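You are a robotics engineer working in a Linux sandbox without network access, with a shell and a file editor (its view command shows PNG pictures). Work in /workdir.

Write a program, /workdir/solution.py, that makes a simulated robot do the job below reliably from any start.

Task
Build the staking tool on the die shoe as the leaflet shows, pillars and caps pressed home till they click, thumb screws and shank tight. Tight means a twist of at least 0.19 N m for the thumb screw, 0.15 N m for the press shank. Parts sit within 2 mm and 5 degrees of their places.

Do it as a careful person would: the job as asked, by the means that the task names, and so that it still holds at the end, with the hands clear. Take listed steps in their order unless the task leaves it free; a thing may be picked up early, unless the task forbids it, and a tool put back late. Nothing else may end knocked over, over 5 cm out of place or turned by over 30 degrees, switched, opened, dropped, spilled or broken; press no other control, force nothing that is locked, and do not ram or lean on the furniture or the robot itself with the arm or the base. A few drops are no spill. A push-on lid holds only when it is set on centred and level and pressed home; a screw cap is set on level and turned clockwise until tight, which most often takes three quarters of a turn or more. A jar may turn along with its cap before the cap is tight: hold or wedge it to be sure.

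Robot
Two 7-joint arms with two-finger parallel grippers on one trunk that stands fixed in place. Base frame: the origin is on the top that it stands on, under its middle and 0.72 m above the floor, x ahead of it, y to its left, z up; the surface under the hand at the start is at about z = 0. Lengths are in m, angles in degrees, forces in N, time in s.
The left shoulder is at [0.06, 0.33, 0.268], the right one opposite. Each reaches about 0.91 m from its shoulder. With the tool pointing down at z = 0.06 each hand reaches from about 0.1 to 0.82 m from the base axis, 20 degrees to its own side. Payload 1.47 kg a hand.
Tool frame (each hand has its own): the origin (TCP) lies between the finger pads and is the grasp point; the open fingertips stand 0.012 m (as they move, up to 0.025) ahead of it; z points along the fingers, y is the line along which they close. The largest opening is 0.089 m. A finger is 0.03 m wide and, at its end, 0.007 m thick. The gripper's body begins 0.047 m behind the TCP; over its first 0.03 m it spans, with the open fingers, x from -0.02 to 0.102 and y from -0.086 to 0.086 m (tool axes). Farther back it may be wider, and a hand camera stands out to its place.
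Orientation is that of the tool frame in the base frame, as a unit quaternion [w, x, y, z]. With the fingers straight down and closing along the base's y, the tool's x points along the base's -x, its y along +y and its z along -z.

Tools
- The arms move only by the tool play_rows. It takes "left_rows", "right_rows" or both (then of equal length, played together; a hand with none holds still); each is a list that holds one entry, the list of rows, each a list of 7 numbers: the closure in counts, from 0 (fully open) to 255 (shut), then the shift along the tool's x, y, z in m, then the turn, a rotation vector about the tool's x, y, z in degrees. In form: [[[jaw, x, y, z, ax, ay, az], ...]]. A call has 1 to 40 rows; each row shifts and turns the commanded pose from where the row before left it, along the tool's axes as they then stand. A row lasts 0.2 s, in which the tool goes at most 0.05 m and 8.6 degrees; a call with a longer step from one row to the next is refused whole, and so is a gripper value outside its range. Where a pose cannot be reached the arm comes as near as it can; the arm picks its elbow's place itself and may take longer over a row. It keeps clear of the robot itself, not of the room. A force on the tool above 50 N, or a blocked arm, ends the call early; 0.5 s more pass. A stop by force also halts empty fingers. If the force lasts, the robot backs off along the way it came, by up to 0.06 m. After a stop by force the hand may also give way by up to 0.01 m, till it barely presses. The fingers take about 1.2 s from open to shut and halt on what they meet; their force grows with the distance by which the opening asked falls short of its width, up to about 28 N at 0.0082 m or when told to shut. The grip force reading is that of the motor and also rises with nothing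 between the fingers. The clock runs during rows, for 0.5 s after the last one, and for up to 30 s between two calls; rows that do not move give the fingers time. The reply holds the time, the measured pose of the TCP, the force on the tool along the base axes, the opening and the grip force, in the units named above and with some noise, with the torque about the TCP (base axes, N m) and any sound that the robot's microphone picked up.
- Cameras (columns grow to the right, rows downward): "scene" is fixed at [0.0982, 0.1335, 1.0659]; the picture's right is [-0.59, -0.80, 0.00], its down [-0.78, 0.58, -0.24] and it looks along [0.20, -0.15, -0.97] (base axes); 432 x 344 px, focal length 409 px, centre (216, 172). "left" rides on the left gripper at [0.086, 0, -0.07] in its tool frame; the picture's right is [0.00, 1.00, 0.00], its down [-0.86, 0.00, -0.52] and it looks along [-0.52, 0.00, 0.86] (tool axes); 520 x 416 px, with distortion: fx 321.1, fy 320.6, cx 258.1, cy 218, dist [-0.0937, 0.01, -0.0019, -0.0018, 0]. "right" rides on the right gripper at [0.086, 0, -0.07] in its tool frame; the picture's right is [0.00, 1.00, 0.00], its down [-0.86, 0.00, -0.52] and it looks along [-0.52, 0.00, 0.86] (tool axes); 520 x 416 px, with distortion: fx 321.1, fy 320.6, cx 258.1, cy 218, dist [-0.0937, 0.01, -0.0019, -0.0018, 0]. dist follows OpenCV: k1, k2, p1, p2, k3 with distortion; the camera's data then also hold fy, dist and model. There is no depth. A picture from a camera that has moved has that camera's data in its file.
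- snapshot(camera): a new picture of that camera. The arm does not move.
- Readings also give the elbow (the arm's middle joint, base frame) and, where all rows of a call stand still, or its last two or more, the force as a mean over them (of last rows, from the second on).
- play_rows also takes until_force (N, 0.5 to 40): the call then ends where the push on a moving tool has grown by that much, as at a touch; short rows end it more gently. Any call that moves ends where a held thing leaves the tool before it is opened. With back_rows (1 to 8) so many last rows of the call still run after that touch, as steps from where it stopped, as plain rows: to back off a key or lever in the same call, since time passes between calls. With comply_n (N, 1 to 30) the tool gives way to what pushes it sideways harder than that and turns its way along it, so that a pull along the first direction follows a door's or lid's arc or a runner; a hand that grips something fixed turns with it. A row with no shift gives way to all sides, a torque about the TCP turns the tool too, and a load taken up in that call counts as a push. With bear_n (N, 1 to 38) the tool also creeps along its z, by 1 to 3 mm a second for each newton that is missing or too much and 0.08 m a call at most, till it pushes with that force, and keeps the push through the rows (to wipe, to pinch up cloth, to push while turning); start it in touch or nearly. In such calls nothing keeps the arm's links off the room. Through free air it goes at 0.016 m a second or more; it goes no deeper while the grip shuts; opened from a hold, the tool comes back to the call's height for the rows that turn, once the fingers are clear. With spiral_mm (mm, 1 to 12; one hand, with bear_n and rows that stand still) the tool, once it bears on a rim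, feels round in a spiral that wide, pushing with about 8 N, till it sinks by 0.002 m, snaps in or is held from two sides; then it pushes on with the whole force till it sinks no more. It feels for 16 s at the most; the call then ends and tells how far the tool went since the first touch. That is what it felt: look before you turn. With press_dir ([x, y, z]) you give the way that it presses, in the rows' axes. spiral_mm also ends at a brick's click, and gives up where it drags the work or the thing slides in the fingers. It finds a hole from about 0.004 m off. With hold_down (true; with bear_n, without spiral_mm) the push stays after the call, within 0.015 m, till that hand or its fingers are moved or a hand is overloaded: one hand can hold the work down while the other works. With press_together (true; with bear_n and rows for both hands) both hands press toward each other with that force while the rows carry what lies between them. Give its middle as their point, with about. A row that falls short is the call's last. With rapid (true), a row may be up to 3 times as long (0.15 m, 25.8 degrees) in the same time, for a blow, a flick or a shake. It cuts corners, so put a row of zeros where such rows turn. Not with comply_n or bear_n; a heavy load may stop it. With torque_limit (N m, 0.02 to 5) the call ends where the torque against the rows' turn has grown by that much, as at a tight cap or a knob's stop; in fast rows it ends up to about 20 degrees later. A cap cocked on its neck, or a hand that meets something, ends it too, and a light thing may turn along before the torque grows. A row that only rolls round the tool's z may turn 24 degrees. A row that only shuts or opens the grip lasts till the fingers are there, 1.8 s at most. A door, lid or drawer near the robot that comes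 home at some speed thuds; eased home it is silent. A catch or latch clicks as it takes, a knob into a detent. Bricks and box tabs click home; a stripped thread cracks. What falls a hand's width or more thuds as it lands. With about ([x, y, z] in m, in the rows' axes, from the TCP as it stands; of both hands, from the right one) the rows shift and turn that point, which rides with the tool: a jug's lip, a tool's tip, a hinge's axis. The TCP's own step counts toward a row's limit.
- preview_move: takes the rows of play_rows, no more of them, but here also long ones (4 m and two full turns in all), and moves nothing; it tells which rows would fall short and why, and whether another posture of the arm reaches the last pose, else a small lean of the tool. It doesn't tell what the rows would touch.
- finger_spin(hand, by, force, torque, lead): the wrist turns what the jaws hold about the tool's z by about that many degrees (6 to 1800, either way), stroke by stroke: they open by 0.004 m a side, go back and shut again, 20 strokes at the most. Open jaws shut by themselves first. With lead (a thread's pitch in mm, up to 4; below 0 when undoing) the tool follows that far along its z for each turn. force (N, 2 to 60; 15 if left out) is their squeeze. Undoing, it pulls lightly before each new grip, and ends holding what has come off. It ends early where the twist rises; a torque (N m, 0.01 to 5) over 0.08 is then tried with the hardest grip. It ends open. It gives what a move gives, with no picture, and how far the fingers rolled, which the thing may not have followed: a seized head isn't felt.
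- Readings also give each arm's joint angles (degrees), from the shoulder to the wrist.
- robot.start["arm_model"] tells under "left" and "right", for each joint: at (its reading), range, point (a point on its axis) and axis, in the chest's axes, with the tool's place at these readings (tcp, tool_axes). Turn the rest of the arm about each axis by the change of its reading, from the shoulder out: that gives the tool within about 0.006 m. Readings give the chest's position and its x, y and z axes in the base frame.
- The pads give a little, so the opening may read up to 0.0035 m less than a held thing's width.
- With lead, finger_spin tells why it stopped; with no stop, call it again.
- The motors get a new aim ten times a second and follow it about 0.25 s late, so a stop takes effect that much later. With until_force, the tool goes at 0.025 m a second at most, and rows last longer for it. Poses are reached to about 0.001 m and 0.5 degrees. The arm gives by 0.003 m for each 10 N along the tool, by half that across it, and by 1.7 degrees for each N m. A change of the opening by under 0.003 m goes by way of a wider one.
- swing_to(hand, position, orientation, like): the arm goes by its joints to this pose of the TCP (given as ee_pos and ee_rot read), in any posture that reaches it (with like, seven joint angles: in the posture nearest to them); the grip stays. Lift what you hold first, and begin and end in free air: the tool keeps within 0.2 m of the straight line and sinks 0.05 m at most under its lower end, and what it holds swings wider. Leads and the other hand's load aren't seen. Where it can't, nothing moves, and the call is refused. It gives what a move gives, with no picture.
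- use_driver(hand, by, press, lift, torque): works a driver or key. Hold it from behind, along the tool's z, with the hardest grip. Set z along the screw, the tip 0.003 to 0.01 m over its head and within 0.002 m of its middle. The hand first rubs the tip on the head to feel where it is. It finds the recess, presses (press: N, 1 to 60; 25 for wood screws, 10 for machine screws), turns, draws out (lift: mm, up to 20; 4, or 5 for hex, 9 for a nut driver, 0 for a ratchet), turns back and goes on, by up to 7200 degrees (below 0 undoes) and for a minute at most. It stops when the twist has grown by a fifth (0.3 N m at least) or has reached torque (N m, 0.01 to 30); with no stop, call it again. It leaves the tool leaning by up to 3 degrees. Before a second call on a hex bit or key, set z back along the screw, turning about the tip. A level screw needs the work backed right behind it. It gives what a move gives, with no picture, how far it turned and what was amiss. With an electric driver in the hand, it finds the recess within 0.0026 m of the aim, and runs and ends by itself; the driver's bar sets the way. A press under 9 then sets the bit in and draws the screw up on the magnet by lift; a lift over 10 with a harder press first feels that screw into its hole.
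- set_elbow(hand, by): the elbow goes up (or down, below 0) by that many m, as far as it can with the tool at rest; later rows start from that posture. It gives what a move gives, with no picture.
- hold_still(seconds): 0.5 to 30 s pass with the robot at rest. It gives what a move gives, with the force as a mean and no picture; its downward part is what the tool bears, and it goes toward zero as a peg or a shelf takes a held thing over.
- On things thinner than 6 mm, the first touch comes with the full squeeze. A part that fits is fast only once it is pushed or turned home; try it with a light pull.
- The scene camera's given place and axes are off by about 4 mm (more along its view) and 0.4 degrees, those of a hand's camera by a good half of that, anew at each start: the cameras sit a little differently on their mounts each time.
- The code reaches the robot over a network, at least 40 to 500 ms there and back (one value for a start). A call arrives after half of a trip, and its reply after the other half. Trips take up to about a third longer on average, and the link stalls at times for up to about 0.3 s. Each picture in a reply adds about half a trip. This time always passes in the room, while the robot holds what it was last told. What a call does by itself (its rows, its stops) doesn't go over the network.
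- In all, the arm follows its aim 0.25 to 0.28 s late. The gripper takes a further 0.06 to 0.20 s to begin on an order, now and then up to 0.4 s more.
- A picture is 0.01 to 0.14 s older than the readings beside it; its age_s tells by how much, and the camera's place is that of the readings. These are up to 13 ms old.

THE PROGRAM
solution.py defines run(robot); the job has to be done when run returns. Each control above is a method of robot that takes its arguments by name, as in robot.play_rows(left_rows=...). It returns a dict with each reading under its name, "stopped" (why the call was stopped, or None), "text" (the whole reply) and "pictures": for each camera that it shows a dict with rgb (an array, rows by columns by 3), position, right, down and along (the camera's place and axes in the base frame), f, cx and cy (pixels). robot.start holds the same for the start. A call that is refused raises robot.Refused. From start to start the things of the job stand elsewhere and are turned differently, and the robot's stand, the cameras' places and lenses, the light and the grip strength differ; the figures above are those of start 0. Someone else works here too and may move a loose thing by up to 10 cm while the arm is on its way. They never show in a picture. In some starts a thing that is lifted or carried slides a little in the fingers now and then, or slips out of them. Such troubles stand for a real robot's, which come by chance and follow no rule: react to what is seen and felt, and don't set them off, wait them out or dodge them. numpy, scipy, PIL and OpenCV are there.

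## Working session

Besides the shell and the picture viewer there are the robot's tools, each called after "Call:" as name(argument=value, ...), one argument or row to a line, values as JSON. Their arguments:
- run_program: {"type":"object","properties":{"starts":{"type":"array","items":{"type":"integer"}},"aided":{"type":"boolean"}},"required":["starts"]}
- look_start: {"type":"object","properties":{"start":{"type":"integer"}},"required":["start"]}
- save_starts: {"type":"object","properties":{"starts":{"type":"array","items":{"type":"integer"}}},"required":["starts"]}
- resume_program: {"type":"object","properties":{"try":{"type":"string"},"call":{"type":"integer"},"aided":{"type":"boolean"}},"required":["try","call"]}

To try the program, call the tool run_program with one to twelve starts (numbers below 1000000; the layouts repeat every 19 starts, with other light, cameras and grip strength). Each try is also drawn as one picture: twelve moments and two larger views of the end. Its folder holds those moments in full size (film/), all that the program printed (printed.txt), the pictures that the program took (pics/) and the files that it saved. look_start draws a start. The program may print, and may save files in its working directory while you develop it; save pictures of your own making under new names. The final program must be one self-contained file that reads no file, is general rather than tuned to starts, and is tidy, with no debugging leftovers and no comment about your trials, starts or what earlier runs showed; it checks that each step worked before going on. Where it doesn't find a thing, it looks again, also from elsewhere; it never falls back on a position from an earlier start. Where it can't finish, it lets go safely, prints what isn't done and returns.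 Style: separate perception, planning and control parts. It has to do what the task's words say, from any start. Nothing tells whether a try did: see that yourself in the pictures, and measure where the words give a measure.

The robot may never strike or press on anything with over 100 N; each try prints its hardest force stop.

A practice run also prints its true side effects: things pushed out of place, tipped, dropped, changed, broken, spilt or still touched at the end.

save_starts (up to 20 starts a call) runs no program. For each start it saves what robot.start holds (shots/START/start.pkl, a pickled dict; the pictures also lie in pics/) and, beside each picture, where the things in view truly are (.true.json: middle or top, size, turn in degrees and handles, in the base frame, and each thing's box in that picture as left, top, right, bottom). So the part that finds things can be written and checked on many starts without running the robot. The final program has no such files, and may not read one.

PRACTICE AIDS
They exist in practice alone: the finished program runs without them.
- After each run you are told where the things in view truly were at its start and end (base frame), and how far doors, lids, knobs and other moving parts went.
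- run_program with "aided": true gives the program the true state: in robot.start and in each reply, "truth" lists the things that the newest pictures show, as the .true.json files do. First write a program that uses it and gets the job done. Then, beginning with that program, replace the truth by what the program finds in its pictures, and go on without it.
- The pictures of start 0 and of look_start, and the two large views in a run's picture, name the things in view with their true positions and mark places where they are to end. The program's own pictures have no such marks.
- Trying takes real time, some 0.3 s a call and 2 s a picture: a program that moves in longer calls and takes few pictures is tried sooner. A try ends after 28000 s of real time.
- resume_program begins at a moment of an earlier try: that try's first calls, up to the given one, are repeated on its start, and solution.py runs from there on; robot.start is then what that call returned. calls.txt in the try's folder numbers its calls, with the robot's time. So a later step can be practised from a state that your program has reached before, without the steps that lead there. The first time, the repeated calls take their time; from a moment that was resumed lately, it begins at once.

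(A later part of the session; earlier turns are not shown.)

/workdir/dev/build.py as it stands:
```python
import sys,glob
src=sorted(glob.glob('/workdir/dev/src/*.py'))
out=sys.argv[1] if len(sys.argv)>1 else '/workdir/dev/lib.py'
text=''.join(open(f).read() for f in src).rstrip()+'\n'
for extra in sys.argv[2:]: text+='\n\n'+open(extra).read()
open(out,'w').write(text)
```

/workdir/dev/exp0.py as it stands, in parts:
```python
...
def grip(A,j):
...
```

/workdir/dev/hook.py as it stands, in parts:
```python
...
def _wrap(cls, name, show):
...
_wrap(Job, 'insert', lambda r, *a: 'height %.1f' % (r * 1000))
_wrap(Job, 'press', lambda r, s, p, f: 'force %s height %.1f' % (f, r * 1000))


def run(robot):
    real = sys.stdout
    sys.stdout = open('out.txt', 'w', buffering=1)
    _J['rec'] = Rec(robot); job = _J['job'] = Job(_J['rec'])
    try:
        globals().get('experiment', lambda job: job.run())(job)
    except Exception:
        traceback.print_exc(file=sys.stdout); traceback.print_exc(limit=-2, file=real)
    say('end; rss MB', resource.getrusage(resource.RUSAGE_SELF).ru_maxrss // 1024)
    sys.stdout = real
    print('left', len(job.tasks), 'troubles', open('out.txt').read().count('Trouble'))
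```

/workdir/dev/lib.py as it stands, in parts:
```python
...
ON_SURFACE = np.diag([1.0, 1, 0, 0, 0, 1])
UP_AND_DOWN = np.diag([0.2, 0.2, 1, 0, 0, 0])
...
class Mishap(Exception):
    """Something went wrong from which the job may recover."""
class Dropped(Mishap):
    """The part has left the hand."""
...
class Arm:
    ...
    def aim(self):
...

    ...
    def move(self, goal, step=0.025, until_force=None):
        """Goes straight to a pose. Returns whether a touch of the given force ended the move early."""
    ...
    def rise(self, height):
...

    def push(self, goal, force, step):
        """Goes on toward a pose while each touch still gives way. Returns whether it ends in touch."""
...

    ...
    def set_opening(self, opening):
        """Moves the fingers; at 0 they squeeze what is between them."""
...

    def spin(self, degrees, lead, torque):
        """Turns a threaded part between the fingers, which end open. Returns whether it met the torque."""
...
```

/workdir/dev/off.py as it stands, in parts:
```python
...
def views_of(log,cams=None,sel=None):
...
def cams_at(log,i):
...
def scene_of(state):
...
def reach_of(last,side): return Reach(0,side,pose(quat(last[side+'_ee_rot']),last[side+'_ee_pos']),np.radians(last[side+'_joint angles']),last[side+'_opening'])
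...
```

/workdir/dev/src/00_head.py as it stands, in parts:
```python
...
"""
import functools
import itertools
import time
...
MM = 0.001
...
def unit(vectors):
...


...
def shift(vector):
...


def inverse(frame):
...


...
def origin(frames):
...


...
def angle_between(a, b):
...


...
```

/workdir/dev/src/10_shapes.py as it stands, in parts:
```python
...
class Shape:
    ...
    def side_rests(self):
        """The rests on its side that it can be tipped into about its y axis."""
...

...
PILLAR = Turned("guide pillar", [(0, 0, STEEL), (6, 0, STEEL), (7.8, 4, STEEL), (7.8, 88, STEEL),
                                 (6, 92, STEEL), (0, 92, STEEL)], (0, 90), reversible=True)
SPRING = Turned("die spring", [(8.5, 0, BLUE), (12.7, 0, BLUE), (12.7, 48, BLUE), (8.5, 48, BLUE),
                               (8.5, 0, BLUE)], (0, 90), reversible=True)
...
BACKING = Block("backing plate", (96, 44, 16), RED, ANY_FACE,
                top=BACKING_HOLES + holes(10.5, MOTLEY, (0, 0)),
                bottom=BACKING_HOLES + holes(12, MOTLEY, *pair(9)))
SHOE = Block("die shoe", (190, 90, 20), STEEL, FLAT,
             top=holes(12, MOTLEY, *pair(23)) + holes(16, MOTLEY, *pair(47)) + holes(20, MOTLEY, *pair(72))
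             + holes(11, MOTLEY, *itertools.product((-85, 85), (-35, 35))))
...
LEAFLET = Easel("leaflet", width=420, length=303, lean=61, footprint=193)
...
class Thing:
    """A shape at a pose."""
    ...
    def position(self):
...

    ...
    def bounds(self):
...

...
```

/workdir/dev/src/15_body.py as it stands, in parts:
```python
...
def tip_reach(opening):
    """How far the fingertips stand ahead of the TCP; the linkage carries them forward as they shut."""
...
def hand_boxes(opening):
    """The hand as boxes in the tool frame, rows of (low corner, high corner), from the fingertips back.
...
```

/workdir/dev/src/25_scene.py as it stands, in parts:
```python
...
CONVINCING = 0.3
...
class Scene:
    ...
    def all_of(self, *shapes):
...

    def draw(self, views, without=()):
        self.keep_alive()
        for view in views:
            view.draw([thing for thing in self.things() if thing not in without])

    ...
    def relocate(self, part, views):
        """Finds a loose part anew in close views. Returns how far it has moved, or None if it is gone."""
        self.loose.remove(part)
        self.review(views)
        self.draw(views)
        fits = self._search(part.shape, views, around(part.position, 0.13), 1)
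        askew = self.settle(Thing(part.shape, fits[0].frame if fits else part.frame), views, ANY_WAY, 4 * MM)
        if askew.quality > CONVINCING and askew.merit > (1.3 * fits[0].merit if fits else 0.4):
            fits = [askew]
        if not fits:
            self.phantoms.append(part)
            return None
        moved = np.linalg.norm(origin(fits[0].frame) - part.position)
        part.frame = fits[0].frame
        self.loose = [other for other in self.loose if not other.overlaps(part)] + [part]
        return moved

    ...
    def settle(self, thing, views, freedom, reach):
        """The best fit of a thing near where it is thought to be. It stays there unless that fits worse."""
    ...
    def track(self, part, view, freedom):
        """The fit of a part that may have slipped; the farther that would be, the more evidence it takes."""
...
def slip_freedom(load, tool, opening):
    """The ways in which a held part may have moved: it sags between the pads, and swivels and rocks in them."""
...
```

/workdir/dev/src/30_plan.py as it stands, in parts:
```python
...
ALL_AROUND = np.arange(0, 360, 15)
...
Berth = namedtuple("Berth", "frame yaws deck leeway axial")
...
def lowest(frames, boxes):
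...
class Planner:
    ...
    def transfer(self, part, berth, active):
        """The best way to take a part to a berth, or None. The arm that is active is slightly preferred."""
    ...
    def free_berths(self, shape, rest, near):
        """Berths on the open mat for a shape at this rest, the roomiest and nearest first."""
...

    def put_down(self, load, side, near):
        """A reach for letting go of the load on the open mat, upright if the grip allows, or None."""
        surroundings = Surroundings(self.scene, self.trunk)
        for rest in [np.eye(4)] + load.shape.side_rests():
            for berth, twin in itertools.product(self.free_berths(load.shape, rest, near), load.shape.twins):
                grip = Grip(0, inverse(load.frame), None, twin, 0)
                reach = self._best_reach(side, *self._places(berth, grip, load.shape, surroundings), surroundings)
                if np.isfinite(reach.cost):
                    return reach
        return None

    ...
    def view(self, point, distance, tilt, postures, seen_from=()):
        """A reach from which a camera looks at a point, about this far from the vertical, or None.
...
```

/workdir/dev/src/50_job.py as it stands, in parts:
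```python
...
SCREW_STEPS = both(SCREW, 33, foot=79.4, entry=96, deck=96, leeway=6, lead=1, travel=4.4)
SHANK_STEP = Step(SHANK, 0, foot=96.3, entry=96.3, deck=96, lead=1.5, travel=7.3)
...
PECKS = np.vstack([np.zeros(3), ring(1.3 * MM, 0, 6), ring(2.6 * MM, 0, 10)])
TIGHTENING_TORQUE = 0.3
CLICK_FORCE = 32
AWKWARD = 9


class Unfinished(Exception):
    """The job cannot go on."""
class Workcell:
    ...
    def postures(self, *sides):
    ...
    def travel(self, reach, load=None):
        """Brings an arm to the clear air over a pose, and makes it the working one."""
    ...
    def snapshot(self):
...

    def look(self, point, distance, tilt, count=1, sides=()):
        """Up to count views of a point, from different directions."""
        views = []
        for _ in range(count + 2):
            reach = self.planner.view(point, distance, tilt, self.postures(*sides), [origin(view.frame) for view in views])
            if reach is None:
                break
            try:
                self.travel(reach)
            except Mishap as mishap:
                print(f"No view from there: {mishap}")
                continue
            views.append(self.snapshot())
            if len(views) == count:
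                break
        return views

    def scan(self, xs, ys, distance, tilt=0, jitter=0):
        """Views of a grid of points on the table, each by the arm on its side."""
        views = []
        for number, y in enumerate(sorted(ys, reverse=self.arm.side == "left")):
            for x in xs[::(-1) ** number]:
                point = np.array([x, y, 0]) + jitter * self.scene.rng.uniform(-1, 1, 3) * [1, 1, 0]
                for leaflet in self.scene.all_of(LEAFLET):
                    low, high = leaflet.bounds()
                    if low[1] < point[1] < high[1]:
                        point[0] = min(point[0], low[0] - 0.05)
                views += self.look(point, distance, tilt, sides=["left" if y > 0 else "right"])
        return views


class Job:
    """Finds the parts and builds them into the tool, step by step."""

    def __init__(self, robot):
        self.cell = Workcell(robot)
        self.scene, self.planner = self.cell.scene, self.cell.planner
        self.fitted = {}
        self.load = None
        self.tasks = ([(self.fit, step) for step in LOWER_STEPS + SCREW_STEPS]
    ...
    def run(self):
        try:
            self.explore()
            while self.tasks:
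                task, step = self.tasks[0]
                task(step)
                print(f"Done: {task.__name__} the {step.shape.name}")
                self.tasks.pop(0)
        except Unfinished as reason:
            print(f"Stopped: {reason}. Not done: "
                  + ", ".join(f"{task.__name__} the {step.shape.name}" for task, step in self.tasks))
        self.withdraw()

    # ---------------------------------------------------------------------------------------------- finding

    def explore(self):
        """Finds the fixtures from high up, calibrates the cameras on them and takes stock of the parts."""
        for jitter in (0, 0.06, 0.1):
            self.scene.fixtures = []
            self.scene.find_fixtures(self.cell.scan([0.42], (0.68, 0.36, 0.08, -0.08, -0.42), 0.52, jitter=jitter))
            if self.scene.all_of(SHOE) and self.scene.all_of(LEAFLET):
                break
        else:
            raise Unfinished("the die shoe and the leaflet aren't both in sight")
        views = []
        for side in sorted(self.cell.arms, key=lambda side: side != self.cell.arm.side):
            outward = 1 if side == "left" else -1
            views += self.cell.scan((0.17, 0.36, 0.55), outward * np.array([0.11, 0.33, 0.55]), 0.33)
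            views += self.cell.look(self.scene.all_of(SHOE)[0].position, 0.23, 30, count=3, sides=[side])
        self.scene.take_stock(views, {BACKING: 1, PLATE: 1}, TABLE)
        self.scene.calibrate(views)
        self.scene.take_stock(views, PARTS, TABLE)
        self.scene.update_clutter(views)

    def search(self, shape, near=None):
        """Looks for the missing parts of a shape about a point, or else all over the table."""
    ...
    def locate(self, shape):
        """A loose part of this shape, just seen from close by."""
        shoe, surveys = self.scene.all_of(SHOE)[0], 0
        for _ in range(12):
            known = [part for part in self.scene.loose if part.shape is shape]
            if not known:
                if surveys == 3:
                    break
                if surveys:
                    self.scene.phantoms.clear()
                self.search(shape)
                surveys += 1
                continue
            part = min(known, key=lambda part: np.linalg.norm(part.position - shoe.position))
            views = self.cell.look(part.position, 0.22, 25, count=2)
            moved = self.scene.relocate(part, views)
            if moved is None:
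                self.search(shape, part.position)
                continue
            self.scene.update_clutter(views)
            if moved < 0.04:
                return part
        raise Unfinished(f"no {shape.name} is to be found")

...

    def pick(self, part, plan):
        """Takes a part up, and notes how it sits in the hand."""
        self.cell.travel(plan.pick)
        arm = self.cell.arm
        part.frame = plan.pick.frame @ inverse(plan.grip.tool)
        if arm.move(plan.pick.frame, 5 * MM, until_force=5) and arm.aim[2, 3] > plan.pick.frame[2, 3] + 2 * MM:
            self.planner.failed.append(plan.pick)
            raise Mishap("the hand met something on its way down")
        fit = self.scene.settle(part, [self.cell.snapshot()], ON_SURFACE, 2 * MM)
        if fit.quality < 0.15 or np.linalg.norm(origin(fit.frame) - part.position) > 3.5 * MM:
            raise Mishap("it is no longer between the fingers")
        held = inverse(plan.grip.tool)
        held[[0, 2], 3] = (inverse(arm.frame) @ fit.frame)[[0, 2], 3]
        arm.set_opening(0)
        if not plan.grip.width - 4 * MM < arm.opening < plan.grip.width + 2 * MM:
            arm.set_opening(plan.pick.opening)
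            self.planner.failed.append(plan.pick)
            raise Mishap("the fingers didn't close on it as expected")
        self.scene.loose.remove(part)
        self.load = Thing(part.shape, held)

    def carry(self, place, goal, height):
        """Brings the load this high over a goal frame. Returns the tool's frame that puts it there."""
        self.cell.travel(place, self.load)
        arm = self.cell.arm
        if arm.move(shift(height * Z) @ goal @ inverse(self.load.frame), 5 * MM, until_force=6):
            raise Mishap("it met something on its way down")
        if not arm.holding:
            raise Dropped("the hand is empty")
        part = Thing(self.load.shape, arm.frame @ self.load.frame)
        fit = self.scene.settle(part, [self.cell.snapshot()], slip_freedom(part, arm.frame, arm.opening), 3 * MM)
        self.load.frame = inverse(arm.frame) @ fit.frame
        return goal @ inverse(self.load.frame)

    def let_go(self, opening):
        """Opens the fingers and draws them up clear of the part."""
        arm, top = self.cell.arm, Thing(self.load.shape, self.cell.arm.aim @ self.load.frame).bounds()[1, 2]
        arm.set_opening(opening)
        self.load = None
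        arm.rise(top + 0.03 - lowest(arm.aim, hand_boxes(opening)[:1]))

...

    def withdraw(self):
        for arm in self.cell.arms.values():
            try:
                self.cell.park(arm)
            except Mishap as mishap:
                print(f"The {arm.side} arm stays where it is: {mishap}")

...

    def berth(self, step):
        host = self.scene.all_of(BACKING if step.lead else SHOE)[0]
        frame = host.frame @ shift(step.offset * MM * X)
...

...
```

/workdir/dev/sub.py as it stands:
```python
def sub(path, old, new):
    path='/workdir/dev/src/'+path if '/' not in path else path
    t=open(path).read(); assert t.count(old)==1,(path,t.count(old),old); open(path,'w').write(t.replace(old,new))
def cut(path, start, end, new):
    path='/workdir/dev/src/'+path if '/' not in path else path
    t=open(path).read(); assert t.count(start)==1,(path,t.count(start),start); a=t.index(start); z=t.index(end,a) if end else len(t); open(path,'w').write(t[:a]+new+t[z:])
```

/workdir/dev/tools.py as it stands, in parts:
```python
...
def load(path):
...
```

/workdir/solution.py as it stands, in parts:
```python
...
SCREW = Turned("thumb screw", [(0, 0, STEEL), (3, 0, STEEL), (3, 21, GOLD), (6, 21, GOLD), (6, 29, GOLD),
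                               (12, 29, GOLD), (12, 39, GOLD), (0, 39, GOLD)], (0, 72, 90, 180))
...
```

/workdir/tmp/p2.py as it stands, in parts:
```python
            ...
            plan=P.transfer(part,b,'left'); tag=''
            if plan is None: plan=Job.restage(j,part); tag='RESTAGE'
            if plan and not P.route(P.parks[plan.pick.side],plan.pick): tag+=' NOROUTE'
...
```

```bash
cd /workdir; export OMP_NUM_THREADS=1 OPENBLAS_NUM_THREADS=1
python - <<'E'
import sys; sys.path.insert(0,'dev')
from sub import *
sub('00_head.py','import functools\n','import contextlib\nimport functools\n')
sub('25_scene.py','''    def draw(self, views, without=()):''','''    def take_out(self, part):
        """Counts a part as loose that was thought to be built in."""
        self.built.remove(part)
        self.loose.append(part)

    def draw(self, views, without=()):''')
sub('25_scene.py','if fits else 0.4):','if fits else 0.25):')
sub('50_job.py','CLICK_FORCE = 32\nAWKWARD = 9\n','CLICK_FORCE = 38\nTOLERANCE = 1.7 * MM\n')
cut('50_job.py','    def look(self','class Job:','''    def look(self, point, distance, tilt, count=1, sides=()):
        """Up to count views of a point, from different directions."""
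        views = []
        for _ in range(count + 3):
            reach = self.planner.view(point, distance, tilt, self.postures(*sides), [origin(view.frame) for view in views])
            if reach is None:
                break
            try:
                self.travel(reach)
            except Mishap as mishap:
                print(f"No view from there: {mishap}")
                continue
            views.append(self.snapshot())
            if len(views) == count:
                break
        if not views:
            raise Mishap("no camera gets a view of it")
        return views

    def scan(self, xs, ys, distance, tilt=0, jitter=0):
        """Views of a grid of points on the table, each by the arm on its side."""
        views = []
        for number, y in enumerate(sorted(ys, reverse=self.arm.side == "left")):
            for x in xs[::(-1) ** number]:
                point = np.array([x, y, 0]) + jitter * self.scene.rng.uniform(-1, 1, 3) * [1, 1, 0]
                for leaflet in self.scene.all_of(LEAFLET):
                    low, high = leaflet.bounds()
                    if low[1] < point[1] < high[1]:
                        point[0] = min(point[0], low[0] - 0.05)
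                with contextlib.suppress(Mishap):
                    views += self.look(point, distance, tilt, sides=["left" if y > 0 else "right"])
        return views


''')
sub('50_job.py','except Unfinished as reason:','except (Unfinished, Mishap) as reason:')
sub('50_job.py','''        self.withdraw()

    # ----''','''        self.withdraw()

    def persist(self, attempt, step, tries):
        """Repeats an attempt at a step, recovering from its mishaps. Returns whether it worked in the end."""
        for _ in range(tries):
            try:
                if attempt(step):
                    return True
            except Mishap as mishap:
                self.recover(mishap, step.shape)
        return False

    # ----''')
sub('50_job.py','''            views += self.cell.look(self.scene.all_of(SHOE)[0].position, 0.23, 30, count=3, sides=[side])
''','''            with contextlib.suppress(Mishap):
                views += self.cell.look(self.scene.all_of(SHOE)[0].position, 0.23, 30, count=3, sides=[side])
''')
sub('50_job.py','''            views = self.cell.look(part.position, 0.22, 25, count=2)
''','''            try:
                views = self.cell.look(part.position, 0.22, 25, count=2)
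            except Mishap:
                self.scene.loose.remove(part)
                raise
''')
cut('50_job.py','    def pick(self','    def withdraw','''    def pick(self, part, plan):
        """Takes a part up, and notes how it sits in the hand."""
        self.cell.travel(plan.pick)
        arm = self.cell.arm
        part.frame = plan.pick.frame @ inverse(plan.grip.tool)
        if arm.move(plan.pick.frame, 5 * MM, until_force=5) and arm.aim[2, 3] > plan.pick.frame[2, 3] + 2 * MM:
            self.planner.failed.append(plan.pick)
            raise Mishap("the hand met something on its way down")
        fit = self.scene.settle(part, [self.cell.snapshot()], ON_SURFACE, 2 * MM)
        seen = fit.frame if fit.quality > CONVINCING else part.frame
        if fit.quality < 0 or np.linalg.norm(origin(seen) - part.position) > 3.5 * MM:
            raise Mishap("it is no longer between the fingers")
        held = inverse(plan.grip.tool)
        held[[0, 2], 3] = (inverse(arm.frame) @ seen)[[0, 2], 3]
        arm.set_opening(0)
        if not plan.grip.width - 4 * MM < arm.opening < plan.grip.width + 3 * MM:
            self.planner.failed.append(plan.pick)
            raise Mishap("the fingers didn't close on it as expected")
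        self.scene.loose.remove(part)
        self.load = Thing(part.shape, held)
        if arm.move(shift(0.02 * Z) @ arm.aim, 2 * MM, until_force=part.shape.weight + 7):
            self.load = None
            self.scene.loose.append(part)
            self.planner.failed.append(plan.pick)
            raise Mishap("it is stuck")

    def carry(self, place, goal, height):
        """Brings the load this high over a goal frame."""
        self.cell.travel(place, self.load)
        if self.cell.arm.move(shift(height * Z) @ goal @ inverse(self.load.frame), 5 * MM, until_force=6):
            raise Mishap("it met something on its way down")

    def sight(self, goal):
        """Looks how the load sits in the hand by now. Returns the tool's frame that puts it at a goal frame."""
        arm = self.cell.arm
        if not arm.holding:
            raise Dropped("the hand is empty")
        part = Thing(self.load.shape, arm.frame @ self.load.frame)
        fit = self.scene.track(part, self.cell.snapshot(), slip_freedom(self.load, arm.frame, arm.opening))
        self.load.frame = inverse(arm.frame) @ fit.frame
        return goal @ inverse(self.load.frame)

    def let_go(self, opening):
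        """Opens the fingers and draws them up clear of the part."""
        arm, top = self.cell.arm, Thing(self.load.shape, self.cell.arm.aim @ self.load.frame).bounds()[1, 2]
        arm.set_opening(opening)
        self.load = None
        arm.rise(top + 0.03 - lowest(arm.aim, hand_boxes(opening)[:1]))

    def set_down(self, place, goal):
        """Puts the load down on the mat."""
        shape = self.load.shape
        self.carry(place, goal, 12 * MM)
        tool = self.sight(goal)
        self.cell.arm.move(shift(5 * MM * Z) @ tool)
        self.cell.arm.move(shift(-5 * MM * Z) @ tool, 1 * MM, until_force=3)
        self.let_go(place.opening)
        self.scene.loose.append(Thing(shape, goal))

    def restage(self, part):
        """Moves a part to the open mat, upright if the hand can turn it that far, else on its side."""
        plan = self.planner.restaging(part, self.cell.arm.side)
        if plan is None:
            raise Mishap("there is no way to grip it")
        self.pick(part, plan)
        self.set_down(plan.place, plan.place.frame @ inverse(plan.grip.tool))

    def insert(self, step, seat, place, drop):
        """Feels the load into its seat, down to the height for letting go. Returns how high it is then."""
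        arm, entry = self.cell.arm, (step.entry - step.foot) * MM
        for peck in PECKS:
            home = shift(peck) @ self.sight(seat)
            if angle_between(home[:3, 2], place.frame[:3, 2]) > 15:
                break
            arm.move(shift((entry + 4 * MM) * Z) @ home)
            arm.push(shift((entry - 7 * MM) * Z) @ home, 5, 1 * MM)
            if arm.aim[2, 3] - home[2, 3] < max(entry - 4 * MM, 2.5 * MM):
                arm.push(shift((drop if drop > MM else -5 * MM) * Z) @ home, 6, 2 * MM)
                return arm.aim[2, 3] - home[2, 3]
            arm.rise(7 * MM)
        raise Mishap("it doesn't go in")

    def press(self, part, force, slack=0):
        """Presses on a part with the fingertips. Returns whether it is at its height, or by the slack below."""
        opening = PILLAR.size[0] + 5.5 * MM if part.shape is SPRING else 0
        reach = self.planner.above(part, 0, opening, self.cell.postures())
        if reach is None:
            raise Mishap("it is out of reach")
        self.cell.travel(reach)
        arm, deepest = self.cell.arm, shift(-(4 * MM + slack) * Z) @ reach.frame
        if arm.move(deepest, 3 * MM, until_force=4):
            arm.move(shift(-force / 3 * MM * Z) @ deepest, 1 * MM, until_force=force)
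        height = arm.frame[2, 3] - reach.frame[2, 3]
        arm.rise(0.03)
        return -TOLERANCE - slack < height < TOLERANCE

    def turn_head(self, step, degrees):
        """Turns a threaded part by its head while that makes headway. Returns whether it met the torque."""
        opening = step.shape.size[0] + 13 * MM
        reach = self.planner.above(self.fitted[step], 11 * MM, opening, self.cell.postures())
        if reach is None:
            raise Mishap("it is out of reach")
        self.cell.travel(reach)
        arm = self.cell.arm
        if arm.move(reach.frame, 4 * MM, until_force=5):
            raise Mishap("the hand met something on its way down")
        tight = False
        while not tight and abs(arm.frame[2, 3] - reach.frame[2, 3]) < (step.travel + 3) * MM:
            before = arm.frame[2, 3]
            tight = arm.spin(degrees, step.lead * MM, TIGHTENING_TORQUE)
            if abs(before - arm.frame[2, 3]) < 0.7 * step.lead * MM:
                break
        arm.set_opening(opening)
        arm.rise(0.04)
        return tight

    def recover(self, mishap, shape):
        """Gets the hand free and clear after a mishap, and finds a part that it has lost."""
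        for _ in range(3):
            print(f"Trouble with the {shape.name}: {mishap}")
            arm = self.cell.arm
            try:
                if self.load and arm.holding:
                    self.put_away()
                elif self.load:
                    self.load = None
                    self.search(shape, origin(arm.frame))
                elif arm.holding:
                    arm.set_opening(arm.opening + 6 * MM)
                return
            except Mishap as again:
                mishap = again
        if self.load:
            self.let_go(self.cell.arm.opening + 10 * MM)

    def put_away(self):
        """Puts the load down on the open mat, as upright as the present grip allows."""
        found = self.planner.put_down(self.load, self.cell.arm.side, origin(self.cell.arm.frame))
        if found is None:
            raise Mishap("there is no room to put it down")
        self.set_down(found, found.frame @ self.load.frame)

''')
cut('50_job.py','    def berth(self','def run(robot)','''    def seat(self, step, host):
        frame = self.scene.all_of(host)[0].frame @ shift(step.offset * MM * X)
        frame[2, 3] = step.foot * MM + step.shape.size[2] / 2
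        return frame

    def berth(self, step):
        yaws = ALL_AROUND if isinstance(step.shape, Turned) else (0, 180)
        return Berth(self.seat(step, BACKING if step.lead else SHOE), yaws, step.deck * MM, step.leeway * MM,
                     axial=step is SHANK_STEP)

    def fit(self, step):
        """Brings a part to its place and makes sure that it sits there."""
        if not self.persist(self.bring, step, 12):
            raise Unfinished(f"the {step.shape.name} doesn't get to its place")

    def bring(self, step):
        """One attempt at fitting a part. Returns whether it sits in its place."""
        if step.lead:
            self.measure_backing()
        part = self.locate(step.shape)
        plan = self.planner.transfer(part, self.berth(step), self.cell.arm.side)
        if plan is None:
            self.restage(part)
            return False
        self.pick(part, plan)
        if self.mount(step, plan) or self.persist(self.press_home, step, 2):
            return True
        self.scene.take_out(self.fitted.pop(step))
        return False

    def mount(self, step, plan):
        """Puts the load in its place. Returns whether it was felt, heard and seen to arrive there."""
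        arm, sounds = self.cell.arm, self.cell.link.sounds
        sounds.clear()
        part = Thing(step.shape, shift(-plan.drop * Z) @ plan.place.frame @ inverse(plan.grip.tool))
        self.carry(plan.place, part.frame, (step.entry - step.foot + 12) * MM)
        height = self.insert(step, part.frame, plan.place, plan.drop)
        if step is SHANK_STEP:
            arm.spin(240, step.lead * MM, TIGHTENING_TORQUE)
        self.let_go(plan.place.opening)
        self.scene.built.append(part)
        self.fitted[step] = part
        seen = self.scene.settle(part, [self.cell.snapshot()], UP_AND_DOWN, 2 * MM)
        return (max(abs(height), abs(seen.frame[2, 3] - part.position[2])) < 1.5 * MM and seen.quality > CONVINCING
                and ("snap" in sounds or not step.clicks) and step.shape is not BACKING)

    def press_home(self, step):
        """Presses on a part in its place. Returns whether it sits right."""
        if not self.press(self.fitted[step], CLICK_FORCE if step.clicks else 10, step.travel * MM):
            return False
        return step.shape is not BACKING or self.measure_backing() < TOLERANCE

    def measure_backing(self):
        """Notes where the backing plate lies. Returns how far its holes are from the threads below."""
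        backing = self.scene.all_of(BACKING)[0]
        views = self.cell.look(backing.position, 0.17, 25, count=2)
        backing.frame = self.scene.settle(backing, views, ON_SURFACE, 2 * MM).frame
        above, below = ([origin(self.seat(step, host)) for step in SCREW_STEPS] for host in (BACKING, SHOE))
        return cKDTree(below).query(above)[0].max()

    def fasten(self, step):
        """Screws a threaded part down until it is tight. One that won't go down is undone and set in anew."""
        for _ in range(3):
            if self.persist(self.tighten, step, 2):
                return
            self.persist(lambda step: not self.turn_head(step, -1800), step, 2)
            self.scene.take_out(self.fitted.pop(step))
            self.fit(step)
        raise Unfinished(f"the {step.shape.name} doesn't get tight")

    def tighten(self, step):
        """Returns whether the part ends tight and all the way down."""
        if not self.turn_head(step, 1800):
            return False
        part = self.fitted[step]
        part.frame[2, 3] = (step.foot - step.travel) * MM + step.shape.size[2] / 2
        return self.press(part, 5)


''')
sub('30_plan.py','    def put_down(self','''    def restaging(self, part, active):
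        """A transfer of a part to the open mat, upright if the hand can turn it that far, or None."""
        for rest in [np.eye(4)] + part.shape.side_rests():
            for berth in itertools.islice(self.free_berths(part.shape, rest, part.position), 2):
                plan = self.transfer(part, berth, active)
                if plan:
                    return plan
        return None

    def put_down(self''')
sub('/workdir/dev/hook.py',"_wrap(Job, 'press', lambda r, s, p, f: 'force %s height %.1f' % (f, r * 1000))","""_wrap(Job, 'press', lambda r, s, p, f, *a: 'force %s ok %s height %.1f' % (f, r, (s.cell.arm.frame[2, 3] - 0.03 - tip_reach(s.cell.arm.opening) - p.bounds()[1, 2]) * 1000))
_wrap(Job, 'measure_backing', lambda r, s: 'off %.1f' % (r * 1000))""")
E
sed -i 's/plan=Job.restage(j,part)/plan=P.restaging(part,"left")/; s/j.cell.arm.side=.left.$/j.cell.arm.side="left"; j.seat=lambda *a: Job.seat(j,*a)/' tmp/p2.py
python dev/build.py
cat > tmp/a10.py <<'E'
import sys; sys.path.insert(0,'/workdir/dev')
from off import *
res={}
for run in ('013_start0','013_start5','013_start1','013_start2'):
    log=load('runs/'+run)
    for i,(n,k,r) in enumerate(log[:-1]):
        if n!='snapshot' or r['state']['load'] or not r['state']['things'] or log[i-1][0]!='play_rows' or log[i-1][1].get('until_force')!=5: continue
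        cams=cams_at(log,i); v=views_of(log,cams,sel=[i])[0][0]
        T=shift(v.camera.bias)@reach_of(v.last,v.side).frame; sc=scene_of(v.state)
        part=min(sc.loose,key=lambda t:np.linalg.norm(t.position-origin(T)))
        q=sc.settle(part,[v],ON_SURFACE,2*MM).quality
        sc.loose.remove(part); sc.built.append(part)
        way=unit(T[:3,0]*[1,1,0]); qs=[sc.settle(Thing(part.shape,shift(way*s*(part.shape.radius+0.012))@part.frame),[v],ON_SURFACE,2*MM).quality for s in (1,)]
        res.setdefault(part.shape.name,[]).append('%.2f/%.2f'%(q,qs[0]))
for k,v in res.items(): print(k,*v)
E
python tmp/a10.py
```

```text
dowel pin 0.56/-0.22 0.43/-0.06 0.24/-0.24 0.68/-0.01 0.41/-0.24 0.36/-0.22 0.71/-0.01 0.50/0.12
anvil block 0.76/-0.43 0.88/-0.41 0.72/-0.31 0.72/-0.08
stop post 0.76/-0.36 0.69/-0.40 0.63/-0.36 0.75/-0.35 0.58/-0.22 0.67/-0.35 0.71/-0.40 0.72/-0.26
guide pillar 0.67/-0.18 0.61/-0.20 0.56/-0.21 0.45/-0.23 0.30/-0.22 0.71/-0.13 0.44/-0.21 0.56/-0.22
die spring 0.82/-0.31 0.86/-0.33 0.80/-0.38 0.83/-0.32 0.88/-0.36 0.89/-0.31 -0.57/-0.53
punch plate 1.07/0.09 1.07/0.06 1.06/0.02
staking punch 0.32/-0.26 0.48/-0.29 0.14/-0.25 0.22/-0.20 0.29/-0.18 0.06/-0.32 0.35/-0.62 0.34/-0.21 0.39/-0.21 0.29/-0.19
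backing plate 0.96/-0.21 1.07/-0.21 1.11/-0.21
thumb screw 0.65/-0.56 0.40/-0.51 0.73/-0.55 0.62/-0.44 0.47/-0.50 0.56/-0.49
press shank 0.75/-0.27 0.64/-0.26 0.66/0.05
```

```bash
cd /workdir; export OMP_NUM_THREADS=1 OPENBLAS_NUM_THREADS=1
python - <<'E'
import sys; sys.path.insert(0,'dev')
from sub import *
sub('50_job.py','fit.quality < 0 or','fit.quality < -0.1 or')
cut('50_job.py','    def bring(self','    def press_home','''    def bring(self, step):
        """One attempt at fitting a part. Returns whether it sits in its place."""
        if step not in self.fitted:
            if step.lead:
                self.measure_backing()
            part, berth = self.locate(step.shape), self.berth(step)
            plan = self.planner.transfer(part, berth, self.cell.arm.side)
            if plan is None:
                self.restage(part)
                return False
            self.pick(part, plan)
            if self.mount(step, berth, plan):
                return True
        if self.press_home(step):
            return True
        self.scene.take_out(self.fitted.pop(step))
        return False

    def mount(self, step, berth, plan):
        """Puts the load in its place. Returns whether it was felt, heard and seen to arrive there."""
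        arm, sounds = self.cell.arm, self.cell.link.sounds
        sounds.clear()
        seat = shift(-plan.drop * Z) @ plan.place.frame @ inverse(plan.grip.tool)
        self.carry(plan.place, seat, (step.entry - step.foot + 12) * MM)
        height = self.insert(step, seat, plan.place, plan.drop)
        if step is SHANK_STEP:
            arm.spin(240, step.lead * MM, TIGHTENING_TORQUE)
        part = self.fitted[step] = Thing(step.shape, berth.frame)
        self.scene.built.append(part)
        self.let_go(plan.place.opening)
        seen = self.scene.settle(part, [self.cell.snapshot()], UP_AND_DOWN, 2 * MM)
        return (max(abs(height), abs(seen.frame[2, 3] - part.position[2])) < 1.5 * MM and seen.quality > CONVINCING
                and ("snap" in sounds or not step.clicks) and step.shape is not BACKING)

''')
sub('50_job.py','''        above, below = ([origin(self.seat(step, host)) for step in SCREW_STEPS] for host in (BACKING, SHOE))
        return cKDTree(below).query(above)[0].max()
''','''        return max(np.linalg.norm(origin(self.seat(step, BACKING) - self.seat(step, SHOE))) for step in SCREW_STEPS)
''')
cut('50_job.py','    def tighten(self','def run(robot)','''    def tighten(self, step):
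        """Returns whether the part ends tight and all the way down."""
        part = self.fitted[step]
        part.frame = self.seat(step, SHOE if step.shape is SCREW else BACKING)
        if not self.turn_head(step, 1800):
            return False
        part.frame = shift(-step.travel * MM * Z) @ part.frame
        return self.press(part, 5)


''')
E
python dev/build.py && python dev/build.py solution.py dev/hook.py && python -m pyflakes solution.py 2>/dev/null | head; python -c "import ast;ast.parse(open('solution.py').read())"
```

```text
(no output)
```

Call:
run_program(
  starts=[0,1,2,3,4,10,12,17],
  aided=true,
)

```text
start 0: the program ran to its end; ended at 2051 s after 934 calls; force stops 0; side effects: none; picture: runs/014_start0/film.png
truly, at the start (base frame, m): anvil block middle [0.424, -0.009, 0.008], turned 169.0 degrees; punch plate middle [0.429, -0.344, 0.006], turned -71.0 degrees; backing plate middle [0.28, -0.35, 0.008], turned 39.0 degrees; dowel pin middle [0.569, 0.206, 0.015], turned 123.0 degrees; stop post middle [0.416, -0.142, 0.029], turned -15.0 degrees; die spring middle [0.192, -0.014, 0.024], turned -108.0 degrees; staking punch middle [0.209, 0.367, 0.004], turned 62.0 degrees; dowel pin middle [0.295, 0.333, 0.015], turned -110.0 degrees; stop post middle [0.49, 0.263, 0.029], turned 170.0 degrees; die spring middle [0.299, -0.457, 0.024], turned -134.0 degrees; staking punch middle [0.459, 0.054, 0.004], turned -48.0 degrees; guide pillar middle [0.423, 0.285, 0.05], turned -90.0 degrees; thumb screw middle [0.46, 0.127, 0.02], turned 23.0 degrees; pillar cap middle [0.069, -0.194, 0.008], turned 174.0 degrees; guide pillar middle [0.423, 0.235, 0.05], turned -90.0 degrees; thumb screw middle [0.253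, 0.117, 0.02], turned 132.0 degrees
truly, at the end (base frame, m): anvil block middle [0.318, -0.05, 0.028], turned 90.0 degrees; punch plate middle [0.318, -0.051, 0.074], turned 90.0 degrees; backing plate middle [0.318, -0.05, 0.088], turned 88.0 degrees; dowel pin middle [0.318, -0.027, 0.019], turned -112.0 degrees; stop post middle [0.318, -0.003, 0.033], turned 140.0 degrees; die spring middle [0.318, 0.022, 0.044], turned -18.0 degrees; guide pillar middle [0.318, 0.022, 0.05], turned -126.0 degrees; thumb screw middle [0.318, -0.018, 0.094], turned -13.0 degrees; pillar cap middle [0.318, 0.022, 0.094], turned -165.0 degrees; thumb screw middle [0.318, -0.084, 0.094], turned 75.0 degrees; pillar cap middle [0.318, -0.122, 0.094], turned -110.0 degrees; press shank middle [0.318, -0.05, 0.117], turned 45.0 degrees; narrow yellow plug middle [0.288, -0.765, 0.004], turned 0.0 degrees; wide yellow plug middle [0.333, -0.767, 0.005], turned 0.0 degrees; wireless mouse base middle [0.283, 0.529, 0.008], turned -86.0 degrees; side frame middle [0.373, 0.537, 0.015], turned -93.0 degrees
left 0 troubles 2

start 1: the program ran to its end; ended at 2026 s after 941 calls; force stops 0; side effects: none; picture: runs/014_start1/film.png
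truly, at the start (base frame, m): anvil block middle [0.406, -0.064, 0.008], turned 154.0 degrees; punch plate middle [0.505, -0.2, 0.006], turned -162.0 degrees; backing plate middle [0.379, 0.035, 0.008], turned -84.0 degrees; dowel pin middle [0.593, 0.366, 0.015], turned 34.0 degrees; stop post middle [0.205, 0.448, 0.029], turned -124.0 degrees; die spring middle [0.304, 0.034, 0.024], turned -85.0 degrees; staking punch middle [0.452, 0.149, 0.004], turned 171.0 degrees; dowel pin middle [0.24, 0.376, 0.015], turned -157.0 degrees; stop post middle [0.557, 0.56, 0.029], turned -25.0 degrees; staking punch middle [0.201, 0.208, 0.004], turned -15.0 degrees; guide pillar middle [0.423, 0.535, 0.05], turned -90.0 degrees; thumb screw middle [0.43, 0.234, 0.02], turned -25.0 degrees; pillar cap middle [0.214, 0.071, 0.008], turned -124.0 degrees; guide pillar middle [0.423, 0.485, 0.05], turned -90.0 degrees; thumb screw middle [0.377, 0.253, 0.02], turned 100.0 degrees; press shank middle [0.49, 0.397, 0.012], turned -86.0 degrees
truly, at the end (base frame, m): anvil block middle [0.317, 0.199, 0.028], turned 90.0 degrees; punch plate middle [0.318, 0.2, 0.074], turned -90.0 degrees; backing plate middle [0.318, 0.2, 0.088], turned -88.0 degrees; die spring middle [0.318, 0.128, 0.044], turned -55.0 degrees; stop post middle [0.318, 0.247, 0.033], turned -63.0 degrees; die spring middle [0.318, 0.273, 0.044], turned 141.0 degrees; thumb screw middle [0.318, 0.233, 0.094], turned -25.0 degrees; pillar cap middle [0.318, 0.272, 0.094], turned -101.0 degrees; guide pillar middle [0.318, 0.128, 0.05], turned -152.0 degrees; thumb screw middle [0.318, 0.167, 0.094], turned 31.0 degrees; pillar cap middle [0.318, 0.128, 0.094], turned -162.0 degrees; press shank middle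 [0.318, 0.2, 0.117], turned 54.0 degrees; side frame middle [0.374, 0.787, 0.015], turned -93.0 degrees; right click button middle [0.298, 0.639, 0.009], turned -93.0 degrees; left click button middle [0.373, 0.639, 0.009], turned -87.0 degrees; palm cover middle [0.458, 0.731, 0.01], turned -95.0 degrees
left 0 troubles 2

start 2: the program ran to its end; ended at 1252 s after 608 calls; force stops 0; side effects: none; picture: runs/014_start2/film.png
truly, at the start (base frame, m): anvil block middle [0.219, -0.008, 0.008], turned -165.0 degrees; punch plate middle [0.545, -0.24, 0.006], turned 19.0 degrees; backing plate middle [0.353, -0.177, 0.008], turned -5.0 degrees; dowel pin middle [0.45, 0.159, 0.015], turned 139.0 degrees; stop post middle [0.429, 0.066, 0.029], turned 156.0 degrees; die spring middle [0.251, -0.336, 0.024], turned 142.0 degrees; staking punch middle [0.129, 0.251, 0.004], turned 69.0 degrees; dowel pin middle [0.127, 0.149, 0.015], turned -79.0 degrees; stop post middle [0.478, -0.035, 0.029], turned 114.0 degrees; die spring middle [0.396, -0.406, 0.024], turned -103.0 degrees; staking punch middle [0.376, 0.082, 0.004], turned 161.0 degrees; guide pillar middle [0.423, 0.385, 0.05], turned -90.0 degrees; thumb screw middle [0.478, 0.1, 0.02], turned 149.0 degrees; pillar cap middle [0.204, -0.077, 0.008], turned -102.0 degrees; guide pillar middle [0.423, 0.335, 0.05], turned -90.0 degrees; thumb screw middle [0.207, 0.135, 0.02], turned -112.0 degrees
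truly, at the end (base frame, m): staking punch middle [0.129, 0.251, 0.004], turned 69.0 degrees; die spring middle [0.319, 0.122, 0.044], turned -7.0 degrees; thumb screw middle [0.478, 0.1, 0.02], turned 149.0 degrees; thumb screw middle [0.207, 0.135, 0.02], turned -112.0 degrees; press shank middle [0.486, 0.463, 0.028], turned -117.0 degrees; narrow yellow plug middle [0.288, -0.665, 0.004], turned 0.0 degrees; wide yellow plug middle [0.333, -0.667, 0.005], turned 0.0 degrees; wireless mouse base middle [0.283, 0.629, 0.008], turned -86.0 degrees; side frame middle [0.374, 0.637, 0.015], turned -93.0 degrees; circuit board middle [0.405, 1.03, 0.027], turned -90.0 degrees; palm cover middle [0.458, 0.581, 0.01], turned -95.0 degrees; right click button middle [0.298, 0.489, 0.009], turned -93.0 degrees; leaflet middle [0.627, 0.83, 0.133], turned -90.0 degrees
left 10 troubles 12

start 3: the program ran to its end; ended at 966 s after 448 calls; force stops 2, the hardest at 50 N; side effects: none; picture: runs/014_start3/film.png
truly, at the start (base frame, m): anvil block middle [0.346, 0.173, 0.008], turned -40.0 degrees; punch plate middle [0.409, -0.177, 0.006], turned -91.0 degrees; backing plate middle [0.096, 0.083, 0.008], turned -35.0 degrees; stop post middle [0.143, 0.164, 0.029], turned 161.0 degrees; die spring middle [0.369, -0.016, 0.024], turned -161.0 degrees; staking punch middle [0.396, 0.479, 0.004], turned 91.0 degrees; dowel pin middle [0.381, 0.451, 0.015], turned -106.0 degrees; stop post middle [0.391, 0.385, 0.029], turned -49.0 degrees; die spring middle [0.259, -0.219, 0.024], turned -144.0 degrees; staking punch middle [0.471, 0.519, 0.004], turned -120.0 degrees; guide pillar middle [0.323, 0.485, 0.05], turned -90.0 degrees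; thumb screw middle [0.387, 0.344, 0.02], turned -87.0 degrees; pillar cap middle [0.36, -0.306, 0.008], turned 16.0 degrees; guide pillar middle [0.323, 0.435, 0.05], turned -90.0 degrees; thumb screw middle [0.065, 0.166, 0.02], turned 155.0 degrees; pillar cap middle [0.307, -0.031, 0.008], turned -150.0 degrees
truly, at the end (base frame, m): anvil block middle [0.218, 0.151, 0.028], turned -90.0 degrees; punch plate middle [0.409, -0.177, 0.006], turned -91.0 degrees; backing plate middle [0.096, 0.083, 0.008], turned -35.0 degrees; stop post middle [0.218, 0.103, 0.033], turned 168.0 degrees; die spring middle [0.218, 0.079, 0.044], turned -125.0 degrees; staking punch middle [0.396, 0.479, 0.004], turned 91.0 degrees; dowel pin middle [0.218, 0.173, 0.019], turned -168.0 degrees; stop post middle [0.218, 0.197, 0.033], turned -117.0 degrees; die spring middle [0.217, 0.222, 0.044], turned 117.0 degrees; staking punch middle [0.471, 0.519, 0.004], turned -120.0 degrees; guide pillar middle [0.218, 0.078, 0.05], turned 180.0 degrees; thumb screw middle [0.387, 0.344, 0.02], turned -87.0 degrees; pillar cap middle [0.36, -0.306, 0.008], turned 16.0 degrees; guide pillar middle [0.218, 0.222, 0.05], turned -143.0 degrees; thumb screw middle [0.065, 0.166, 0.02], turned 155.0 degrees; pillar cap middle [0.307, -0.031, 0.008], turned -150.0 degrees
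left 13 troubles 12

start 4: the program ran to its end; ended at 2680 s after 1010 calls; force stops 0; side effects: none; picture: runs/014_start4/film.png
truly, at the start (base frame, m): anvil block middle [0.121, 0.077, 0.008], turned -23.0 degrees; punch plate middle [0.365, -0.086, 0.006], turned -169.0 degrees; backing plate middle [0.197, -0.308, 0.008], turned -178.0 degrees; stop post middle [0.405, 0.275, 0.029], turned 150.0 degrees; die spring middle [0.232, -0.064, 0.024], turned -82.0 degrees; staking punch middle [0.442, 0.294, 0.004], turned 83.0 degrees; stop post middle [0.419, 0.187, 0.029], turned -132.0 degrees; die spring middle [0.43, 0.111, 0.024], turned -9.0 degrees; staking punch middle [0.358, 0.19, 0.004], turned 80.0 degrees; guide pillar middle [0.373, 0.435, 0.05], turned -90.0 degrees; thumb screw middle [0.208, 0.308, 0.02], turned 123.0 degrees; pillar cap middle [0.288, -0.314, 0.008], turned -125.0 degrees; guide pillar middle [0.373, 0.385, 0.05], turned -90.0 degrees; thumb screw middle [0.136, 0.191, 0.02], turned -83.0 degrees; pillar cap middle [0.246, -0.162, 0.008], turned 20.0 degrees; press shank middle [0.352, 0.151, 0.012], turned -84.0 degrees
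truly, at the end (base frame, m): anvil block middle [0.268, 0.1, 0.028], turned -90.0 degrees; punch plate middle [0.268, 0.1, 0.074], turned -90.0 degrees; backing plate middle [0.197, -0.308, 0.008], turned -178.0 degrees; staking punch middle [0.285, 0.084, 0.085], turned -14.0 degrees; guide pillar middle [0.268, 0.172, 0.05], turned -132.0 degrees; thumb screw middle [0.208, 0.308, 0.02], turned 123.0 degrees; pillar cap middle [0.288, -0.314, 0.008], turned -125.0 degrees; guide pillar middle [0.268, 0.028, 0.05], turned -156.0 degrees; thumb screw middle [0.136, 0.191, 0.02], turned -83.0 degrees; pillar cap middle [0.246, -0.162, 0.008], turned 20.0 degrees; press shank middle [0.351, 0.153, 0.012], turned -86.0 degrees; side frame middle [0.324, 0.687, 0.015], turned -93.0 degrees; wide yellow plug middle [0.283, -0.617, 0.005], turned 0.0 degrees; narrow yellow plug middle [0.238, -0.615, 0.004], turned 0.0 degrees; palm cover middle [0.408, 0.631, 0.01], turned -95.0 degrees; right click button middle [0.248, 0.539, 0.009], turned -93.0 degrees
left 10 troubles 12

start 10: the program ran to its end; ended at 1832 s after 827 calls; force stops 0; side effects: none; picture: runs/014_start10/film.png
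truly, at the start (base frame, m): anvil block middle [0.536, -0.293, 0.008], turned -5.0 degrees; punch plate middle [0.416, -0.2, 0.006], turned 104.0 degrees; backing plate middle [0.281, -0.377, 0.008], turned 40.0 degrees; dowel pin middle [0.407, -0.009, 0.015], turned 81.0 degrees; stop post middle [0.566, 0.333, 0.029], turned -120.0 degrees; die spring middle [0.38, -0.047, 0.024], turned 36.0 degrees; staking punch middle [0.385, 0.458, 0.004], turned 60.0 degrees; stop post middle [0.085, 0.205, 0.029], turned 12.0 degrees; die spring middle [0.083, -0.223, 0.024], turned -45.0 degrees; staking punch middle [0.46, 0.298, 0.004], turned 118.0 degrees; guide pillar middle [0.373, 0.335, 0.05], turned -90.0 degrees; thumb screw middle [0.211, 0.102, 0.02], turned 178.0 degrees; pillar cap middle [0.351, 0.104, 0.008], turned -7.0 degrees; guide pillar middle [0.373, 0.285, 0.05], turned -90.0 degrees; thumb screw middle [0.118, 0.004, 0.02], turned 93.0 degrees; pillar cap middle [0.291, -0.2, 0.008], turned -11.0 degrees
truly, at the end (base frame, m): anvil block middle [0.269, 0.0, 0.028], turned 90.0 degrees; punch plate middle [0.268, 0.0, 0.074], turned 90.0 degrees; backing plate middle [0.269, 0.0, 0.088], turned 90.0 degrees; stop post middle [0.268, 0.047, 0.033], turned 133.0 degrees; die spring middle [0.268, -0.072, 0.044], turned 87.0 degrees; stop post middle [0.268, -0.047, 0.033], turned 2.0 degrees; die spring middle [0.268, 0.071, 0.044], turned 105.0 degrees; staking punch middle [0.269, -0.007, 0.066], turned 69.0 degrees; guide pillar middle [0.268, 0.072, 0.05], turned -135.0 degrees; thumb screw middle [0.257, 0.124, 0.02], turned 60.0 degrees; pillar cap middle [0.351, 0.104, 0.008], turned -7.0 degrees; guide pillar middle [0.268, -0.072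, 0.05], turned -122.0 degrees; thumb screw middle [0.118, 0.004, 0.02], turned 93.0 degrees; pillar cap middle [0.291, -0.2, 0.008], turned -11.0 degrees; press shank middle [0.285, -0.149, 0.028], turned 103.0 degrees; wide yellow plug middle [0.283, -0.717, 0.005], turned 0.0 degrees
left 8 troubles 15

start 12: the program ran to its end; ended at 1187 s after 543 calls; force stops 0; side effects: none; picture: runs/014_start12/film.png
truly, at the start (base frame, m): anvil block middle [0.098, 0.085, 0.008], turned 97.0 degrees; punch plate middle [0.429, -0.302, 0.006], turned 82.0 degrees; backing plate middle [0.286, -0.31, 0.008], turned -180.0 degrees; dowel pin middle [0.402, 0.15, 0.015], turned 170.0 degrees; stop post middle [0.363, 0.138, 0.029], turned 159.0 degrees; die spring middle [0.395, -0.157, 0.024], turned 154.0 degrees; staking punch middle [0.152, 0.182, 0.004], turned 103.0 degrees; dowel pin middle [0.409, 0.302, 0.015], turned 53.0 degrees; stop post middle [0.393, 0.09, 0.029], turned 53.0 degrees; die spring middle [0.306, -0.097, 0.024], turned -136.0 degrees; staking punch middle [0.153, 0.324, 0.004], turned 158.0 degrees; guide pillar middle [0.373, 0.435, 0.05], turned -90.0 degrees; thumb screw middle [0.205, 0.047, 0.02], turned 156.0 degrees; pillar cap middle [0.387, -0.075, 0.008], turned -29.0 degrees; guide pillar middle [0.373, 0.385, 0.05], turned -90.0 degrees; thumb screw middle [0.215, 0.181, 0.02], turned 62.0 degrees
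truly, at the end (base frame, m): anvil block middle [0.269, 0.101, 0.028], turned 90.0 degrees; punch plate middle [0.268, 0.1, 0.074], turned 90.0 degrees; die spring middle [0.268, 0.172, 0.044], turned -150.0 degrees; die spring middle [0.269, 0.028, 0.044], turned -92.0 degrees; staking punch middle [0.153, 0.324, 0.004], turned 158.0 degrees; guide pillar middle [0.268, 0.172, 0.05], turned -132.0 degrees; thumb screw middle [0.205, 0.047, 0.02], turned 156.0 degrees; pillar cap middle [0.387, -0.075, 0.008], turned -29.0 degrees; guide pillar middle [0.268, 0.028, 0.05], turned -156.0 degrees; thumb screw middle [0.215, 0.181, 0.02], turned 62.0 degrees; pillar cap middle [0.233, -0.098, 0.008], turned -97.0 degrees; press shank middle [0.48, 0.37, 0.028], turned -12.0 degrees; side frame middle [0.323, 0.687, 0.015], turned -93.0 degrees; wide yellow plug middle [0.284, -0.616, 0.005], turned 0.0 degrees; narrow yellow plug middle [0.239, -0.615, 0.004], turned 0.0 degrees; palm cover middle [0.408, 0.631, 0.01], turned -95.0 degrees
left 10 troubles 12

start 17: the program ran to its end; ended at 1279 s after 475 calls; force stops 0; side effects: none; picture: runs/014_start17/film.png
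truly, at the start (base frame, m): anvil block middle [0.273, -0.113, 0.008], turned 104.0 degrees; punch plate middle [0.416, 0.038, 0.006], turned -105.0 degrees; backing plate middle [0.218, -0.269, 0.008], turned 142.0 degrees; dowel pin middle [0.444, 0.284, 0.015], turned -40.0 degrees; stop post middle [0.327, 0.102, 0.029], turned -116.0 degrees; die spring middle [0.391, 0.164, 0.024], turned 67.0 degrees; staking punch middle [0.184, 0.284, 0.004], turned -13.0 degrees; stop post middle [0.318, 0.442, 0.034], turned -138.0 degrees; die spring middle [0.131, -0.187, 0.024], turned -108.0 degrees; staking punch middle [0.362, 0.214, 0.004], turned 68.0 degrees; guide pillar middle [0.373, 0.485, 0.05], turned -90.0 degrees; thumb screw middle [0.501, 0.461, 0.02], turned 73.0 degrees; pillar cap middle [0.437, -0.179, 0.008], turned 164.0 degrees; guide pillar middle [0.373, 0.435, 0.05], turned -90.0 degrees; thumb screw middle [0.158, 0.072, 0.02], turned -108.0 degrees; pillar cap middle [0.082, 0.007, 0.008], turned -27.0 degrees
truly, at the end (base frame, m): anvil block middle [0.268, 0.15, 0.028], turned 90.0 degrees; punch plate middle [0.416, 0.038, 0.006], turned -105.0 degrees; backing plate middle [0.218, -0.269, 0.008], turned 142.0 degrees; stop post middle [0.268, 0.103, 0.033], turned -117.0 degrees; die spring middle [0.391, 0.164, 0.024], turned 67.0 degrees; staking punch middle [0.184, 0.284, 0.004], turned -13.0 degrees; stop post middle [0.318, 0.442, 0.034], turned -135.0 degrees; die spring middle [0.131, -0.187, 0.024], turned -108.0 degrees; staking punch middle [0.362, 0.214, 0.004], turned 68.0 degrees; guide pillar middle [0.373, 0.485, 0.05], turned -90.0 degrees; thumb screw middle [0.501, 0.461, 0.02], turned 73.0 degrees; pillar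 cap middle [0.437, -0.179, 0.008], turned 164.0 degrees; guide pillar middle [0.373, 0.435, 0.05], turned -90.0 degrees; thumb screw middle [0.158, 0.072, 0.02], turned -108.0 degrees; pillar cap middle [0.082, 0.007, 0.008], turned -27.0 degrees; press shank middle [0.318, 0.03, 0.028], turned -90.0 degrees
left 17 troubles 13
```

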